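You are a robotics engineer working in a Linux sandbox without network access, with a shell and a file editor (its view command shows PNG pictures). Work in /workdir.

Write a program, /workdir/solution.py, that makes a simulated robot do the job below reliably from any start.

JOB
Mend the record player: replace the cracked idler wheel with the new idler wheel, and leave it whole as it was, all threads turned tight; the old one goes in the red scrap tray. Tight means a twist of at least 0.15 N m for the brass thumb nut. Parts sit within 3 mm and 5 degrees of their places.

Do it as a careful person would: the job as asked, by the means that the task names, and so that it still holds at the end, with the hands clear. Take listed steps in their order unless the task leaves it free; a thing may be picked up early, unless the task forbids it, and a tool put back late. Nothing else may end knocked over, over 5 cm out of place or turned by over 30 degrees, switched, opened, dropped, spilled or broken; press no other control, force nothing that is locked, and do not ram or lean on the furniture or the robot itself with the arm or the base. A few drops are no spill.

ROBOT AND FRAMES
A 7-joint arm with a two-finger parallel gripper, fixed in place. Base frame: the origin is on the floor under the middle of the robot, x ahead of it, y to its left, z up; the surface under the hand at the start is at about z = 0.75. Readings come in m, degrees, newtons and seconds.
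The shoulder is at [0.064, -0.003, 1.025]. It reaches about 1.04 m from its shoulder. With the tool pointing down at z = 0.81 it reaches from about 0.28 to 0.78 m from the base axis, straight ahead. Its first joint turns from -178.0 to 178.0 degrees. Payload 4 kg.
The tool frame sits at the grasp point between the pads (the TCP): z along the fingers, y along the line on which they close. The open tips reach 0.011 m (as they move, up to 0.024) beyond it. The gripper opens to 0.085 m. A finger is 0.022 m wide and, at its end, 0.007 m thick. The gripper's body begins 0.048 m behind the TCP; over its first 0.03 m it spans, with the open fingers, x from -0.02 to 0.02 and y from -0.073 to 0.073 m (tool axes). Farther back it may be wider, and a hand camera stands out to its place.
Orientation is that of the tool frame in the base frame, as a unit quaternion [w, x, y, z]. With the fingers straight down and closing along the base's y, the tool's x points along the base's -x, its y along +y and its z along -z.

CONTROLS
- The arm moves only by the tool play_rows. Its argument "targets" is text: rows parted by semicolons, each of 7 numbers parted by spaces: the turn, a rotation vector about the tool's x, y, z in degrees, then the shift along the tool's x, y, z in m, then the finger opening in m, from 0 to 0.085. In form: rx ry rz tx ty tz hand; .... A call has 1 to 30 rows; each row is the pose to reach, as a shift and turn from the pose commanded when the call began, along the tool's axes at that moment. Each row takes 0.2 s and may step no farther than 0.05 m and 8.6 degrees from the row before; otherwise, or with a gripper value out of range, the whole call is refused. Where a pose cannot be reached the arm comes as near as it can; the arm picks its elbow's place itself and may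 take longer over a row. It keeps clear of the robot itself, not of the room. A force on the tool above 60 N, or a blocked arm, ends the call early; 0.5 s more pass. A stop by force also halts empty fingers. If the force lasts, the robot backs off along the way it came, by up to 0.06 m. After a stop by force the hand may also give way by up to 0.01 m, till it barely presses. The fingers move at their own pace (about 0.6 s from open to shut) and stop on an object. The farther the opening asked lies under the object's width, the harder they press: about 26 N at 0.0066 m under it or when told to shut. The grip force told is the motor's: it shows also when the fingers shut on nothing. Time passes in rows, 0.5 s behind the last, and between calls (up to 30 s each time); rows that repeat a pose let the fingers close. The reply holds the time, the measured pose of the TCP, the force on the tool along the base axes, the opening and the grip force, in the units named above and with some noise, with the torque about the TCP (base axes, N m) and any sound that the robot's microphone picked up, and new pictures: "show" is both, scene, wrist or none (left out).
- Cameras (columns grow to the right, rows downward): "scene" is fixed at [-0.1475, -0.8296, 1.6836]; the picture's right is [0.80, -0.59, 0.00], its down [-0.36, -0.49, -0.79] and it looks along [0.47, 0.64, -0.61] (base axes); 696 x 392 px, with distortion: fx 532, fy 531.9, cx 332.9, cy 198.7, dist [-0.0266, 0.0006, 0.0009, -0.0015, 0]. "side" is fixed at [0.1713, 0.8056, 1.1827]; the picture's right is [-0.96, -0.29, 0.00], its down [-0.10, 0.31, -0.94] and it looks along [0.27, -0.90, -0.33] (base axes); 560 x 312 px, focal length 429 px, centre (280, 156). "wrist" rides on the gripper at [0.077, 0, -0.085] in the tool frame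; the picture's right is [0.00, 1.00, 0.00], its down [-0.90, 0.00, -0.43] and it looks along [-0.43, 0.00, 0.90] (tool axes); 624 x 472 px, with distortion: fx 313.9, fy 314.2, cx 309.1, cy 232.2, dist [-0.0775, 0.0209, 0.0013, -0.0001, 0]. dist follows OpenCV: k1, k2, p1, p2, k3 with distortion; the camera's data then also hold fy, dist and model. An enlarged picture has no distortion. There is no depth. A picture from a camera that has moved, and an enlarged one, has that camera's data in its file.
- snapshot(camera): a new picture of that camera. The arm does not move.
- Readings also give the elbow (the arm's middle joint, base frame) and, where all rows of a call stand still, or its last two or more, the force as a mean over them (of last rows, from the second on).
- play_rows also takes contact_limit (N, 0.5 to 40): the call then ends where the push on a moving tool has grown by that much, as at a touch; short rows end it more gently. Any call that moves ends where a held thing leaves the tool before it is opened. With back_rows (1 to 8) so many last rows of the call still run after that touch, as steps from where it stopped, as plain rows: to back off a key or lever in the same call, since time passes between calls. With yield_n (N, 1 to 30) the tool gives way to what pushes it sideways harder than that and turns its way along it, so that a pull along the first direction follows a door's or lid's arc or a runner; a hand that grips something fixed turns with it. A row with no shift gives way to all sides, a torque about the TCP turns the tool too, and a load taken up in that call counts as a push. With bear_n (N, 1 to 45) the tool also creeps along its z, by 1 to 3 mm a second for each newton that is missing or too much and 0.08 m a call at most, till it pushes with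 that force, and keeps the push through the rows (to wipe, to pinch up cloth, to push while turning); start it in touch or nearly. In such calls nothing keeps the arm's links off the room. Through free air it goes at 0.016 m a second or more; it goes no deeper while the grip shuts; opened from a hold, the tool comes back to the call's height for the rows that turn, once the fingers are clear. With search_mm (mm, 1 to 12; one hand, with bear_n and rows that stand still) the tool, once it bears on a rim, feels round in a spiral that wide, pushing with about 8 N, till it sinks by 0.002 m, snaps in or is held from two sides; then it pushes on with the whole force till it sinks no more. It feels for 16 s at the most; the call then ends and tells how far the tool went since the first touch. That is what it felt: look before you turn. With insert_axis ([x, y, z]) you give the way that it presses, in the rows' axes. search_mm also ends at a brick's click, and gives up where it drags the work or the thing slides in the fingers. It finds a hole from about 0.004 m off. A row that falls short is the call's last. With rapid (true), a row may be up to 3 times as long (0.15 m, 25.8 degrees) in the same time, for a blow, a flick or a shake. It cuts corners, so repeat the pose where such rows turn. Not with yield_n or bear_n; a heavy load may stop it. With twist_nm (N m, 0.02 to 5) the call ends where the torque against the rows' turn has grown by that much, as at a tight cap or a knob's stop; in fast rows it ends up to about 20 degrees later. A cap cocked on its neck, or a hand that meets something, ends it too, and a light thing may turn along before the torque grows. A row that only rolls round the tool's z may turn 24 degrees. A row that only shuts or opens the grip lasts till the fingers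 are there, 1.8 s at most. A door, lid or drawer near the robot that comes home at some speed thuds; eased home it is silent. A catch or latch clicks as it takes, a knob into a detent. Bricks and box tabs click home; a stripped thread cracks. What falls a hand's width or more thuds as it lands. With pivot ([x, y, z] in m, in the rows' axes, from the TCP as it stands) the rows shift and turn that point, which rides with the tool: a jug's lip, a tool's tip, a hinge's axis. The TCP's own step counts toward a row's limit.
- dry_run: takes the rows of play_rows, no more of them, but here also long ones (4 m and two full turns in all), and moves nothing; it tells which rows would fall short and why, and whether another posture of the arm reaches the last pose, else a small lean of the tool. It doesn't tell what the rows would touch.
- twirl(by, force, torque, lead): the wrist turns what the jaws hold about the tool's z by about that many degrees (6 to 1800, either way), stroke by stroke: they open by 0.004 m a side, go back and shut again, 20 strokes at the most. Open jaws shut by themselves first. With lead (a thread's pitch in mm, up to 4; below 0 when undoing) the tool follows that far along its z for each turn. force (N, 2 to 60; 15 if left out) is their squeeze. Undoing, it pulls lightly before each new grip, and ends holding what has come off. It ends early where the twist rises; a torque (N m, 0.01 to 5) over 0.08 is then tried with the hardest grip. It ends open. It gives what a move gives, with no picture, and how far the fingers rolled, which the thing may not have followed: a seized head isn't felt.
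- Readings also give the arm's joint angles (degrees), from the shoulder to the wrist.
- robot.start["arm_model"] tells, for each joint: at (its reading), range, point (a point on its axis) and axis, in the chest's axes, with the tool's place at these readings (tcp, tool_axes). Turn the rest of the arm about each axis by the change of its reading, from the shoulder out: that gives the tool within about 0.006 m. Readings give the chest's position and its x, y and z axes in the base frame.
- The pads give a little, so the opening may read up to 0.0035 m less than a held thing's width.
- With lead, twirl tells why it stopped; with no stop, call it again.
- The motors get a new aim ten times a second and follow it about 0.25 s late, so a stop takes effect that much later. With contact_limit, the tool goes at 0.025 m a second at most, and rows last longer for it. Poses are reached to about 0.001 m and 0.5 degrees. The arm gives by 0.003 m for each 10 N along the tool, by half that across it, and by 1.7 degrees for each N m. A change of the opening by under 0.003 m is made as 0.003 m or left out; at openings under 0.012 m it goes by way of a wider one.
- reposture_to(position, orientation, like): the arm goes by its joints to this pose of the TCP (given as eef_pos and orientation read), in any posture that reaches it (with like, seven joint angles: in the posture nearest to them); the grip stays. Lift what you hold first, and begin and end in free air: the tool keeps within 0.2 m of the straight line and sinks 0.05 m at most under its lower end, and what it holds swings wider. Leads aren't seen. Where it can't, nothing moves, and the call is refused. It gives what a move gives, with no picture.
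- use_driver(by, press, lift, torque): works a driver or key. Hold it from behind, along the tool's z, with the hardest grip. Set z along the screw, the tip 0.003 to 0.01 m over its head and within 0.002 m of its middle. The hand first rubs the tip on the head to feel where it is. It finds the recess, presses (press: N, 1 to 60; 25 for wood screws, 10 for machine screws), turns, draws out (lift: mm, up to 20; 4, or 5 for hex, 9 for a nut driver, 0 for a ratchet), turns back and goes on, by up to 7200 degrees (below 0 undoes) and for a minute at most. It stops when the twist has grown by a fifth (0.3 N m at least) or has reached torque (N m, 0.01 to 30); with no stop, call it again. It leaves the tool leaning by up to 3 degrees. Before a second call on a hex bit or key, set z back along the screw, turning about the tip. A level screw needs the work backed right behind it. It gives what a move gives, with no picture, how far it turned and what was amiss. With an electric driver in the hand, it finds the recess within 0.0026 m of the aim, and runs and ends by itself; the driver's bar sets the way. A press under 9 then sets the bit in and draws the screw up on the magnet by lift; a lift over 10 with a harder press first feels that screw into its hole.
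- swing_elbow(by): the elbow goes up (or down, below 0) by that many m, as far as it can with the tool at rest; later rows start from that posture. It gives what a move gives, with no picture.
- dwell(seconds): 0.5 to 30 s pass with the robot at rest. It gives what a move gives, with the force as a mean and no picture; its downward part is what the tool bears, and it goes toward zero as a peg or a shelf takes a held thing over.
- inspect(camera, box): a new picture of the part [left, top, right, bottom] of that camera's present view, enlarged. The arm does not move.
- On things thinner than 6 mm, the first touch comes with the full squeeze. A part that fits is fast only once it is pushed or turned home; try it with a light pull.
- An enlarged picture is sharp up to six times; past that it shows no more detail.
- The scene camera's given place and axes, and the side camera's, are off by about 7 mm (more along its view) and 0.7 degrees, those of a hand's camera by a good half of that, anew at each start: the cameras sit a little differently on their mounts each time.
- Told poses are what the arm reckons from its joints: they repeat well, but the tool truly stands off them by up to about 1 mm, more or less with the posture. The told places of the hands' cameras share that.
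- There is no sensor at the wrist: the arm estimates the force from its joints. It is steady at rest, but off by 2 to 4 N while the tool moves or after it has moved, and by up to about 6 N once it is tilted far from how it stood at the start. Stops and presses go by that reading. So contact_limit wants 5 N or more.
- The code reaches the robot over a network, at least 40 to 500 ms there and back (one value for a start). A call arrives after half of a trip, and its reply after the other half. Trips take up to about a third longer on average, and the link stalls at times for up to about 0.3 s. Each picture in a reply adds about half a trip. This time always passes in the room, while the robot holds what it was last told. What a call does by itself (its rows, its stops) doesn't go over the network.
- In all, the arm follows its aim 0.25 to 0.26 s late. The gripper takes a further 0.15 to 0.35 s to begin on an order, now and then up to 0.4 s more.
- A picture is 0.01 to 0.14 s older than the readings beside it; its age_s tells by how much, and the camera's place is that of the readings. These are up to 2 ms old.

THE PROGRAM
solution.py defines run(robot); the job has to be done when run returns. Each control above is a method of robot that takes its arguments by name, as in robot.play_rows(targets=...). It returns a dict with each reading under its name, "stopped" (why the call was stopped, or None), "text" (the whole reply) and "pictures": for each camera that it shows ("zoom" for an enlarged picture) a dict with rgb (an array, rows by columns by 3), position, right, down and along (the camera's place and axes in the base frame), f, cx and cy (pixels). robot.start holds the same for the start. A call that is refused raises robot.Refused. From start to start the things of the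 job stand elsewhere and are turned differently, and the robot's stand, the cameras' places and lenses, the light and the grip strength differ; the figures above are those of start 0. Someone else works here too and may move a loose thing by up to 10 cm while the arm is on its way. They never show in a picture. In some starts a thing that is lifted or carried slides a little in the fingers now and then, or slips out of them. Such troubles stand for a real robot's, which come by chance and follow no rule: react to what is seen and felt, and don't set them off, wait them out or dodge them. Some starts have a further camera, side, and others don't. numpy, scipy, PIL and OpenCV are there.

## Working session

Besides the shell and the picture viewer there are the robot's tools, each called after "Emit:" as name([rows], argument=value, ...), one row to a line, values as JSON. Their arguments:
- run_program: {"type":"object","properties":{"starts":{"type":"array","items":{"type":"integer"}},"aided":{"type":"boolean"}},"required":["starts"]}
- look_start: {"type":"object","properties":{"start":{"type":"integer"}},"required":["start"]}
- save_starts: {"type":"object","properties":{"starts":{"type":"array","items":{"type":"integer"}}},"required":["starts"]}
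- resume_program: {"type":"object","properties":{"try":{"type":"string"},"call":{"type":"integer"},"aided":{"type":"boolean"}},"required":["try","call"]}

Start 0 reads:
t: 0.0
eef_pos: [0.3111, 0.3247, 1.0596]
orientation: [0.0, 0.001, 1.0, 0.0]
ft_force: [0.0, 0.0, 0.0]
wrist_torque: [0.0, 0.0, 0.0]
finger_gap: 0.085
grip_force: 0.1
joint angles: [49.7, 14.2, -3.1, 87.5, 0.8, 78.3, 127.0]
elbow: [0.131, 0.0748, 1.4331]
chest position: [0.0, -0.0, 1.0249]
chest axes: [[1.0, -0.0004, 0.0], [0.0004, 1.0, 0.0], [0.0, 0.0, 1.0]]
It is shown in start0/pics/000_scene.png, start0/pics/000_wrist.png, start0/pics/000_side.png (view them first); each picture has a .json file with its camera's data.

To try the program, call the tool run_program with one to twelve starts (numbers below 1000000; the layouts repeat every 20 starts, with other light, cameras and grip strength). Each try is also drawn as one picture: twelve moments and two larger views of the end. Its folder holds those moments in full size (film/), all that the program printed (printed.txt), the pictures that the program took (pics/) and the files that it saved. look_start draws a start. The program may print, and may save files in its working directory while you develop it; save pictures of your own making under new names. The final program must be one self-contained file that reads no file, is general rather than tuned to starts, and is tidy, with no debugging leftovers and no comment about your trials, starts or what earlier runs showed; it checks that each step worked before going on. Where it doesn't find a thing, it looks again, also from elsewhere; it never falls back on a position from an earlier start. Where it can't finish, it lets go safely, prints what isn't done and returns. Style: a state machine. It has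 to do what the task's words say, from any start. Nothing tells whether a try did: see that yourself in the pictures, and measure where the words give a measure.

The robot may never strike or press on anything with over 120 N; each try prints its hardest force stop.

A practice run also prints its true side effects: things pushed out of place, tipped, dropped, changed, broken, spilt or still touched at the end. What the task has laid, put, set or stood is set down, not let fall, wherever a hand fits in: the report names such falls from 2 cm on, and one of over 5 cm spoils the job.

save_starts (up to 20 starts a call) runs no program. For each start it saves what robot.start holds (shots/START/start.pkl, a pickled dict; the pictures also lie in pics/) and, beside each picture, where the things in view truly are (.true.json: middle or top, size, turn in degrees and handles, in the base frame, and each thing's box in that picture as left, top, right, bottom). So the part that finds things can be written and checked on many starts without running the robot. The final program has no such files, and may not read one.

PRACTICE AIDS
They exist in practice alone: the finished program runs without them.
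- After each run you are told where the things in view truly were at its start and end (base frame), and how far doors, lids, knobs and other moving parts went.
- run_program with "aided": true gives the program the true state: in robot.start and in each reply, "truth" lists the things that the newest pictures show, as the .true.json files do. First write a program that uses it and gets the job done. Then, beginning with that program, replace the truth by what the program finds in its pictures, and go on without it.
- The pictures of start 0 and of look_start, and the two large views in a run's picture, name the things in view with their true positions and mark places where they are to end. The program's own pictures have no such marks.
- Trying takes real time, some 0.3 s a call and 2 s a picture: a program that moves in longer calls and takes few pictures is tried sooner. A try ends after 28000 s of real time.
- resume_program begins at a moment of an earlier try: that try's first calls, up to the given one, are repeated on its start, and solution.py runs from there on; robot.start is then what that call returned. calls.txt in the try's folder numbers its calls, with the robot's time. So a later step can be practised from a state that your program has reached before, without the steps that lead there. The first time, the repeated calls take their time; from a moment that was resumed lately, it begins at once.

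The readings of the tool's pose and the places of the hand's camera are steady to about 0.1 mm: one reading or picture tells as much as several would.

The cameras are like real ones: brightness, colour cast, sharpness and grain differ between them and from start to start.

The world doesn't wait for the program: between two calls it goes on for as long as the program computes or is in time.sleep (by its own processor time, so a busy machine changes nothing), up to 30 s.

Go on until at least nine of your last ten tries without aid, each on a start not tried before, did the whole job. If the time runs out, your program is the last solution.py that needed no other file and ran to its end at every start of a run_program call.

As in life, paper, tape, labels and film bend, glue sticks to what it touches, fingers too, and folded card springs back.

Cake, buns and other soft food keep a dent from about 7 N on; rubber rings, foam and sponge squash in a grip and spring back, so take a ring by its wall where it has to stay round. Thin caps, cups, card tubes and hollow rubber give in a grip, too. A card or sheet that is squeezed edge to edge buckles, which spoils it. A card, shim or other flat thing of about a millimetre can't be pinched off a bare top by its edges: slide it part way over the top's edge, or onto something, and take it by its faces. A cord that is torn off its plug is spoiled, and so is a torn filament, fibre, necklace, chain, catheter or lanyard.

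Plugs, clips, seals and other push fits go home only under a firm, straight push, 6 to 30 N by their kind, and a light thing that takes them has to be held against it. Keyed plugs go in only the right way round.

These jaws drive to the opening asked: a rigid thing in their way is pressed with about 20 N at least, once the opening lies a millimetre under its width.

```bash
cd /workdir; ls -laR . | head -50; cat start0/pics/*.json; nproc; python3 -c "import cv2, scipy, numpy; print(cv2.__version__, scipy.__version__, numpy.__version__)"
```

```text
.:
total 16
drwxr-xr-x  4 agent agent 4096 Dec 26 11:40 .
drwxr-xr-x 22 root  root  4096 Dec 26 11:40 ..
drwxr-xr-x  2 agent agent 4096 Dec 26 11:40 pics
drwxr-xr-x  3 agent agent 4096 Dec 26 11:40 start0

./pics:
total 8
drwxr-xr-x 2 agent agent 4096 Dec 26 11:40 .
drwxr-xr-x 4 agent agent 4096 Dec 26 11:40 ..

./start0:
total 12
drwxr-xr-x 3 agent agent 4096 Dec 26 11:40 .
drwxr-xr-x 4 agent agent 4096 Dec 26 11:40 ..
drwxr-xr-x 2 agent agent 4096 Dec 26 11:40 pics

./start0/pics:
total 1124
drwxr-xr-x 2 agent agent   4096 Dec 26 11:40 .
drwxr-xr-x 3 agent agent   4096 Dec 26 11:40 ..
-rw-r--r-- 1 agent agent    278 Jan  1  1970 000_scene.json
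-rw-r--r-- 1 agent agent 420421 Jan  1  1970 000_scene.png
-rw-r--r-- 1 agent agent    199 Jan  1  1970 000_side.json
-rw-r--r-- 1 agent agent 310556 Jan  1  1970 000_side.png
-rw-r--r-- 1 agent agent    274 Jan  1  1970 000_wrist.json
-rw-r--r-- 1 agent agent 395605 Jan  1  1970 000_wrist.png
{"position": [-0.1475, -0.8296, 1.6836], "right": [0.8048, -0.5936, 0.0], "down": [-0.3617, -0.4903, -0.793], "along": [0.4707, 0.6382, -0.6093], "f": 532.0, "cx": 332.9, "cy": 198.7, "fy": 531.9, "dist": [-0.0266, 0.0006, 0.0009, -0.0015, 0], "model": "radial", "age_s": 0.101}{"position": [0.1713, 0.8056, 1.1827], "right": [-0.9567, -0.2911, 0.0], "down": [-0.0957, 0.3146, -0.9444], "along": [0.2749, -0.9035, -0.3288], "f": 428.6, "cx": 280.0, "cy": 156.0, "age_s": 0.055}{"position": [0.235, 0.3232, 1.1446], "right": [0.0023, 1.0, 0.0003], "down": [0.9027, -0.0021, 0.4302], "along": [0.4302, -0.0007, -0.9027], "f": 313.9, "cx": 309.1, "cy": 232.2, "fy": 314.2, "dist": [-0.0775, 0.0209, 0.0013, -0.0001, 0], "model": "radial", "age_s": 0.022}2
4.12.0 1.16.1 2.3.5
```

View /workdir/start0/pics/000_scene.png

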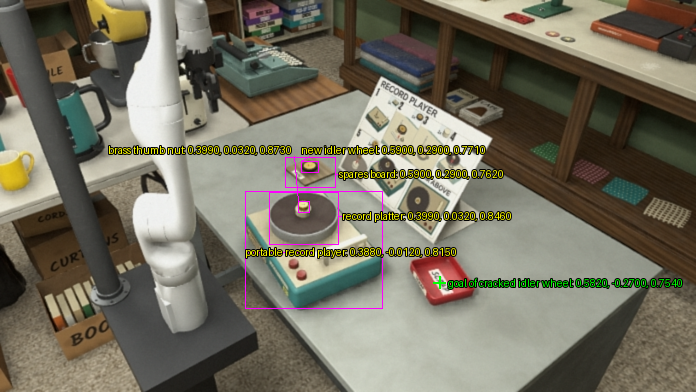

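View /workdir/start0/pics/000_wrist.png

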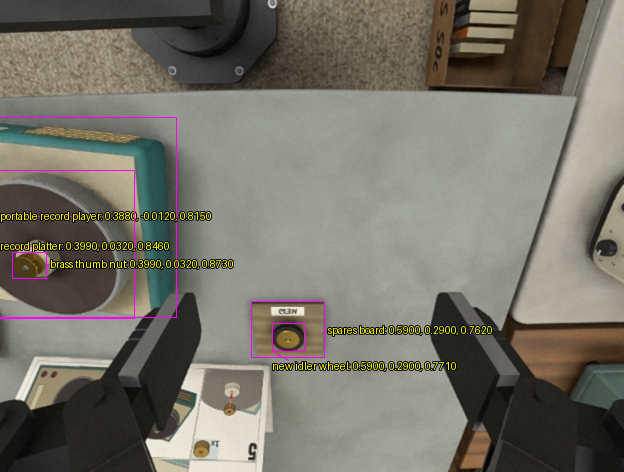

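View /workdir/start0/pics/000_side.png

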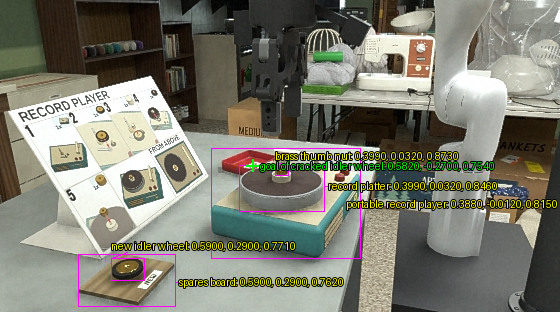

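Emit:
save_starts(starts=[0,1,2,3,4,5,6,7,8,9,10,11,12,13,14,15,16,17,18,19])

```text
shots/0: start.pkl, pics/000_scene.true.json, pics/000_wrist.true.json, pics/000_side.true.json
shots/1: start.pkl, pics/000_scene.true.json, pics/000_wrist.true.json, pics/000_side.true.json
shots/2: start.pkl, pics/000_scene.true.json, pics/000_wrist.true.json, pics/000_side.true.json
shots/3: start.pkl, pics/000_scene.true.json, pics/000_wrist.true.json, pics/000_side.true.json
shots/4: start.pkl, pics/000_scene.true.json, pics/000_wrist.true.json, pics/000_side.true.json
shots/5: start.pkl, pics/000_scene.true.json, pics/000_wrist.true.json, pics/000_side.true.json
shots/6: start.pkl, pics/000_scene.true.json, pics/000_wrist.true.json, pics/000_side.true.json
shots/7: start.pkl, pics/000_scene.true.json, pics/000_wrist.true.json, pics/000_side.true.json
shots/8: start.pkl, pics/000_scene.true.json, pics/000_wrist.true.json, pics/000_side.true.json
shots/9: start.pkl, pics/000_scene.true.json, pics/000_wrist.true.json, pics/000_side.true.json
shots/10: start.pkl, pics/000_scene.true.json, pics/000_wrist.true.json, pics/000_side.true.json
shots/11: start.pkl, pics/000_scene.true.json, pics/000_wrist.true.json, pics/000_side.true.json
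shots/12: start.pkl, pics/000_scene.true.json, pics/000_wrist.true.json, pics/000_side.true.json
shots/13: start.pkl, pics/000_scene.true.json, pics/000_wrist.true.json, pics/000_side.true.json
shots/14: start.pkl, pics/000_scene.true.json, pics/000_wrist.true.json, pics/000_side.true.json
shots/15: start.pkl, pics/000_scene.true.json, pics/000_wrist.true.json, pics/000_side.true.json
shots/16: start.pkl, pics/000_scene.true.json, pics/000_wrist.true.json, pics/000_side.true.json
shots/17: start.pkl, pics/000_scene.true.json, pics/000_wrist.true.json, pics/000_side.true.json
shots/18: start.pkl, pics/000_scene.true.json, pics/000_wrist.true.json, pics/000_side.true.json
shots/19: start.pkl, pics/000_scene.true.json, pics/000_wrist.true.json, pics/000_side.true.json
```

```bash
cd /workdir; ls shots/0 shots/0/pics; for f in shots/0/pics/*.true.json; do echo $f; cat $f; echo; done; python3 -c "
import pickle
s=pickle.load(open('shots/0/start.pkl','rb'))
for k,v in s.items():
    if k=='pictures':
        for c,p in v.items(): print(c,{a:(b if a!='rgb' else b.shape) for a,b in p.items()})
    else: print(k,repr(v))
"
```

```text
shots/0:
pics
start.pkl

shots/0/pics:
000_scene.json
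000_scene.png
000_scene.true.json
000_side.json
000_side.png
000_side.true.json
000_wrist.json
000_wrist.png
000_wrist.true.json
shots/0/pics/000_scene.true.json
{"time_s": 0.0, "things": [{"name": "portable record player", "centre": [0.388, -0.012, 0.815], "size": [0.3, 0.23, 0.13], "yaw": -97.0, "tilt": 0, "foot_top_z": [0.75, 0.88], "box": [245, 191, 382, 308]}, {"name": "new idler wheel", "centre": [0.59, 0.29, 0.771], "size": [0.05, 0.05, 0.009], "yaw": 180.0, "tilt": 0, "foot_top_z": [0.767, 0.776], "box": [301, 161, 318, 172]}, {"name": "record platter", "centre": [0.399, 0.032, 0.846], "size": [0.17, 0.17, 0.042], "yaw": -97.0, "tilt": 0, "foot_top_z": [0.825, 0.867], "box": [269, 192, 338, 244]}, {"name": "brass thumb nut", "centre": [0.399, 0.032, 0.873], "size": [0.026, 0.026, 0.012], "yaw": -97.0, "tilt": 0, "foot_top_z": [0.867, 0.879], "box": [298, 201, 309, 212]}, {"name": "red scrap tray", "top": [0.582, -0.27, 0.754], "size": [0.12, 0.1], "yaw": -109.0}, {"name": "spares board", "centre": [0.59, 0.29, 0.762], "size": [0.11, 0.11, 0.024], "yaw": -90.0, "tilt": 0, "foot_top_z": [0.75, 0.774], "box": [285, 157, 335, 187]}]}
shots/0/pics/000_side.true.json
{"time_s": 0.0, "things": [{"name": "portable record player", "centre": [0.388, -0.012, 0.815], "size": [0.3, 0.23, 0.13], "yaw": -97.0, "tilt": 0, "foot_top_z": [0.75, 0.88], "box": [211, 148, 360, 258]}, {"name": "new idler wheel", "centre": [0.59, 0.29, 0.771], "size": [0.05, 0.05, 0.009], "yaw": 180.0, "tilt": 0, "foot_top_z": [0.767, 0.776], "box": [111, 258, 144, 280]}, {"name": "record platter", "centre": [0.399, 0.032, 0.846], "size": [0.17, 0.17, 0.042], "yaw": -97.0, "tilt": 0, "foot_top_z": [0.825, 0.867], "box": [239, 165, 324, 211]}, {"name": "brass thumb nut", "centre": [0.399, 0.032, 0.873],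 "size": [0.026, 0.026, 0.012], "yaw": -97.0, "tilt": 0, "foot_top_z": [0.867, 0.879], "box": [275, 166, 288, 175]}, {"name": "red scrap tray", "top": [0.582, -0.27, 0.754], "size": [0.12, 0.1], "yaw": -109.0}, {"name": "spares board", "centre": [0.59, 0.29, 0.762], "size": [0.11, 0.11, 0.024], "yaw": -90.0, "tilt": 0, "foot_top_z": [0.75, 0.774], "box": [78, 254, 175, 306]}]}
shots/0/pics/000_wrist.true.json
{"time_s": 0.0, "things": [{"name": "portable record player", "centre": [0.388, -0.012, 0.815], "size": [0.3, 0.23, 0.13], "yaw": -97.0, "tilt": 0, "foot_top_z": [0.75, 0.88], "box": [-11, 117, 176, 317]}, {"name": "new idler wheel", "centre": [0.59, 0.29, 0.771], "size": [0.05, 0.05, 0.009], "yaw": 180.0, "tilt": 0, "foot_top_z": [0.767, 0.776], "box": [272, 323, 304, 351]}, {"name": "record platter", "centre": [0.399, 0.032, 0.846], "size": [0.17, 0.17, 0.042], "yaw": -97.0, "tilt": 0, "foot_top_z": [0.825, 0.867], "box": [-11, 170, 134, 318]}, {"name": "brass thumb nut", "centre": [0.399, 0.032, 0.873], "size": [0.026, 0.026, 0.012], "yaw": -97.0, "tilt": 0, "foot_top_z": [0.867, 0.879], "box": [12, 252, 46, 278]}, {"name": "red scrap tray", "top": [0.582, -0.27, 0.754], "size": [0.12, 0.1], "yaw": -109.0}, {"name": "spares board", "centre": [0.59, 0.29, 0.762], "size": [0.11, 0.11, 0.024], "yaw": -90.0, "tilt": 0, "foot_top_z": [0.75, 0.774], "box": [251, 301, 324, 357]}]}
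stopped None
text 't: 0.0\neef_pos: [0.3111, 0.3247, 1.0596]\norientation: [0.0, 0.001, 1.0, 0.0]\nft_force: [0.0, 0.0, 0.0]\nwrist_torque: [0.0, 0.0, 0.0]\nfinger_gap: 0.085\ngrip_force: 0.1\njoint angles: [49.7, 14.2, -3.1, 87.5, 0.8, 78.3, 127.0]\nelbow: [0.131, 0.0748, 1.4331]\nchest position: [0.0, -0.0, 1.0249]\nchest axes: [[1.0, -0.0004, 0.0], [0.0004, 1.0, 0.0], [0.0, 0.0, 1.0]]'
t 0.0
eef_pos [0.3111, 0.3247, 1.0596]
orientation [0.0, 0.001, 1.0, 0.0]
ft_force [0.0, 0.0, 0.0]
wrist_torque [0.0, 0.0, 0.0]
finger_gap 0.085
grip_force 0.1
joint angles [49.7, 14.2, -3.1, 87.5, 0.8, 78.3, 127.0]
elbow [0.131, 0.0748, 1.4331]
chest position [0.0, -0.0, 1.0249]
chest axes [[1.0, -0.0004, 0.0], [0.0004, 1.0, 0.0], [0.0, 0.0, 1.0]]
scene {'position': array([-0.1475, -0.8296,  1.6836]), 'right': array([ 0.8048, -0.5936,  0.    ]), 'down': array([-0.3617, -0.4903, -0.793 ]), 'along': array([ 0.4707,  0.6382, -0.6093]), 'f': 532.0, 'cx': 332.9, 'cy': 198.7, 'fy': 531.9, 'dist': array([-0.0266,  0.0006,  0.0009, -0.0015,  0.    ]), 'model': 'radial', 'age_s': 0.101, 'rgb': (392, 696, 3)}
wrist {'position': array([0.235 , 0.3232, 1.1446]), 'right': array([2.3e-03, 1.0e+00, 3.0e-04]), 'down': array([ 0.9027, -0.0021,  0.4302]), 'along': array([ 4.302e-01, -7.000e-04, -9.027e-01]), 'f': 313.9, 'cx': 309.1, 'cy': 232.2, 'fy': 314.2, 'dist': array([-0.0775,  0.0209,  0.0013, -0.0001,  0.    ]), 'model': 'radial', 'age_s': 0.022, 'rgb': (472, 624, 3)}
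side {'position': array([0.1713, 0.8056, 1.1827]), 'right': array([-0.9567, -0.2911,  0.    ]), 'down': array([-0.0957,  0.3146, -0.9444]), 'along': array([ 0.2749, -0.9035, -0.3288]), 'f': 428.6, 'cx': 280.0, 'cy': 156.0, 'age_s': 0.055, 'rgb': (312, 560, 3)}
arm_model {'at': [49.72, 14.21, -3.13, 87.51, 0.79, 78.27, 127.03], 'range': [[-175.0, 175.0], [-126.0, 126.0], [-175.0, 175.0], [2.0, 145.0], [-175.0, 175.0], [-117.0, 117.0], [-175.0, 175.0]], 'point': [[0.06, 0.0, -0.1284], [0.0641, -0.0035, 0.0], [0.1024, 0.0318, 0.2039], [0.1307, 0.0751, 0.408], [0.2487, 0.2417, 0.3658], [0.3111, 0.3246, 0.3443], [0.311, 0.3247, 0.1769]], 'axis': [[0.0, 0.0, 1.0], [-0.7629, 0.6466, 0.0], [-0.1587, -0.1873, -0.9694], [-0.796, 0.6052, 0.0134], [-0.5905, -0.7811, 0.2028], [-0.7977, 0.603, -0.0002], [-0.0004, -0.0003, 1.0]], 'slides': [False, False, False, False, False, False, False], 'tcp': [0.3111, 0.3248, 0.0348], 'tool_axes': [[-1.0, 0.0009, -0.0004], [0.0009, 1.0, 0.0003], [0.0004, 0.0003, -1.0]]}
```

```bash
cd /workdir; mkdir -p v; python3 -c "
import pickle, numpy as np, cv2
ims=[];ws=[]
for i in range(20):
    s=pickle.load(open(f'shots/{i}/start.pkl','rb'))
    print(i,s['eef_pos'],s['orientation'],{c:(p['rgb'].shape,np.round(p['position'],2).tolist(),round(p['f'])) for c,p in s['pictures'].items()})
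    ims.append(cv2.resize(s['pictures']['scene']['rgb'],(696,392)))
    ws.append(cv2.resize(s['pictures']['wrist']['rgb'],(468,354)))
for k in range(2):
    a=ims[k*10:k*10+10]+[np.zeros_like(ims[0])]*2
    cv2.imwrite(f'v/sc{k}.png',np.vstack([np.hstack(a[r*3:r*3+3]) for r in range(4)])[:,:,::-1])
cv2.imwrite('v/wr.png',np.vstack([np.hstack(ws[r*4:r*4+4]) for r in range(5)])[:,:,::-1])
"
```

```text
0 [0.3111, 0.3247, 1.0596] [0.0, 0.001, 1.0, 0.0] {'scene': ((392, 696, 3), [-0.15, -0.83, 1.68], 532), 'wrist': ((472, 624, 3), [0.24, 0.32, 1.14], 314), 'side': ((312, 560, 3), [0.17, 0.81, 1.18], 429)}
1 [0.479, -0.1317, 1.0817] [0.0, 0.0, 1.0, 0.0] {'scene': ((392, 696, 3), [0.12, -0.58, 1.55], 502), 'wrist': ((472, 624, 3), [0.4, -0.13, 1.17], 314), 'side': ((312, 560, 3), [0.04, 0.68, 1.28], 429)}
2 [0.0689, 0.4544, 1.0468] [0.0, 0.0, 1.0, 0.001] {'scene': ((392, 696, 3), [0.61, -0.51, 1.79], 532), 'wrist': ((472, 624, 3), [-0.01, 0.46, 1.13], 314), 'side': ((312, 560, 3), [-0.51, 0.42, 1.23], 429)}
3 [-0.0248, 0.3756, 1.1234] [0.0, 0.0, 1.0, 0.001] {'scene': ((392, 696, 3), [-0.17, 0.54, 1.62], 532), 'wrist': ((472, 624, 3), [-0.1, 0.37, 1.21], 314), 'side': ((312, 560, 3), [-0.5, 0.37, 1.1], 429)}
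4 [0.3951, 0.2464, 1.1289] [0.0, 0.0, 1.0, 0.0] {'scene': ((392, 696, 3), [0.53, -0.24, 1.63], 532), 'wrist': ((472, 624, 3), [0.32, 0.25, 1.21], 314), 'side': ((312, 560, 3), [-0.21, 0.63, 1.27], 415)}
5 [0.307, -0.3419, 1.0954] [0.0, 0.001, 1.0, 0.001] {'scene': ((392, 696, 3), [0.17, 0.43, 1.57], 504), 'wrist': ((472, 624, 3), [0.23, -0.34, 1.18], 314), 'side': ((312, 560, 3), [-0.18, 1.28, 1.5], 429)}
6 [0.4324, 0.1565, 1.1211] [0.0, -0.001, 1.0, 0.0] {'scene': ((392, 696, 3), [-0.28, 0.38, 1.54], 532), 'wrist': ((472, 624, 3), [0.35, 0.16, 1.21], 314), 'side': ((312, 560, 3), [0.83, -0.78, 1.26], 429)}
7 [0.2497, 0.2815, 1.1259] [0.0, 0.001, 1.0, 0.0] {'scene': ((392, 696, 3), [0.49, -0.43, 1.44], 514), 'wrist': ((472, 624, 3), [0.17, 0.28, 1.21], 314), 'side': ((312, 560, 3), [-0.32, 0.71, 1.27], 429)}
8 [0.4445, -0.0445, 1.1201] [0.0, 0.0, 1.0, 0.0] {'scene': ((392, 696, 3), [0.14, -0.52, 1.64], 532), 'wrist': ((472, 624, 3), [0.37, -0.04, 1.21], 314), 'side': ((312, 560, 3), [-0.27, -0.96, 1.43], 429)}
9 [0.4119, -0.2056, 1.1059] [0.0, 0.0, 1.0, -0.002] {'scene': ((392, 696, 3), [0.12, 0.57, 1.36], 532), 'wrist': ((472, 624, 3), [0.34, -0.21, 1.19], 314), 'side': ((312, 560, 3), [-0.07, -0.69, 1.26], 429)}
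10 [0.3587, 0.1127, 1.1436] [-0.002, 0.003, 1.0, 0.0] {'scene': ((392, 696, 3), [0.14, 0.84, 1.56], 532), 'wrist': ((472, 624, 3), [0.28, 0.11, 1.23], 314), 'side': ((312, 560, 3), [-0.14, 0.44, 1.09], 429)}
11 [0.3704, -0.2359, 1.1443] [0.0, 0.0, 1.0, 0.0] {'scene': ((392, 696, 3), [0.11, 0.41, 1.62], 532), 'wrist': ((472, 624, 3), [0.29, -0.23, 1.23], 314), 'side': ((312, 560, 3), [-0.14, -0.58, 1.28], 429)}
12 [0.3608, 0.1066, 1.1438] [0.0, -0.001, 1.0, -0.001] {'scene': ((392, 696, 3), [0.08, -0.48, 1.62], 498), 'wrist': ((472, 624, 3), [0.28, 0.11, 1.23], 314), 'side': ((312, 560, 3), [-0.1, 0.58, 1.28], 429)}
13 [0.492, -0.2179, 1.048] [0.0, 0.0, 1.0, 0.0] {'scene': ((392, 696, 3), [0.06, 0.38, 1.62], 532), 'wrist': ((472, 624, 3), [0.41, -0.22, 1.13], 314), 'side': ((312, 560, 3), [-0.12, 1.0, 1.3], 429)}
14 [0.389, -0.246, 1.1392] [-0.001, 0.0, 1.0, -0.002] {'scene': ((392, 696, 3), [0.21, 0.42, 1.67], 518), 'wrist': ((472, 624, 3), [0.31, -0.24, 1.22], 314), 'side': ((312, 560, 3), [-0.18, -1.13, 1.39], 429)}
15 [0.1336, 0.4004, 1.1316] [-0.001, -0.001, 1.0, 0.0] {'scene': ((392, 696, 3), [0.6, -0.47, 1.36], 512), 'wrist': ((472, 624, 3), [0.06, 0.4, 1.22], 314), 'side': ((312, 560, 3), [-0.22, 0.76, 1.27], 429)}
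16 [0.4737, 0.0005, 1.0802] [0.0, 0.0, 1.0, 0.0] {'scene': ((392, 696, 3), [-0.11, 0.52, 1.61], 506), 'wrist': ((472, 624, 3), [0.4, -0.0, 1.16], 314), 'side': ((312, 560, 3), [0.8, -0.34, 1.29], 394)}
17 [0.4233, -0.179, 1.1018] [0.0, 0.0, 1.0, 0.0] {'scene': ((392, 696, 3), [-0.02, 0.6, 1.39], 532), 'wrist': ((472, 624, 3), [0.34, -0.18, 1.19], 314), 'side': ((312, 560, 3), [0.12, -0.88, 1.16], 421)}
18 [0.169, 0.4271, 1.0804] [-0.001, -0.001, 1.0, -0.001] {'scene': ((392, 696, 3), [0.52, -0.4, 1.46], 515), 'wrist': ((472, 624, 3), [0.09, 0.43, 1.17], 314), 'side': ((312, 560, 3), [-0.33, 0.44, 1.23], 429)}
19 [0.1997, 0.319, 1.1079] [0.0, 0.0, 1.0, 0.0] {'scene': ((392, 696, 3), [0.43, -0.12, 1.63], 468), 'wrist': ((472, 624, 3), [0.12, 0.32, 1.19], 314), 'side': ((312, 560, 3), [-0.48, 0.49, 1.18], 429)}
```

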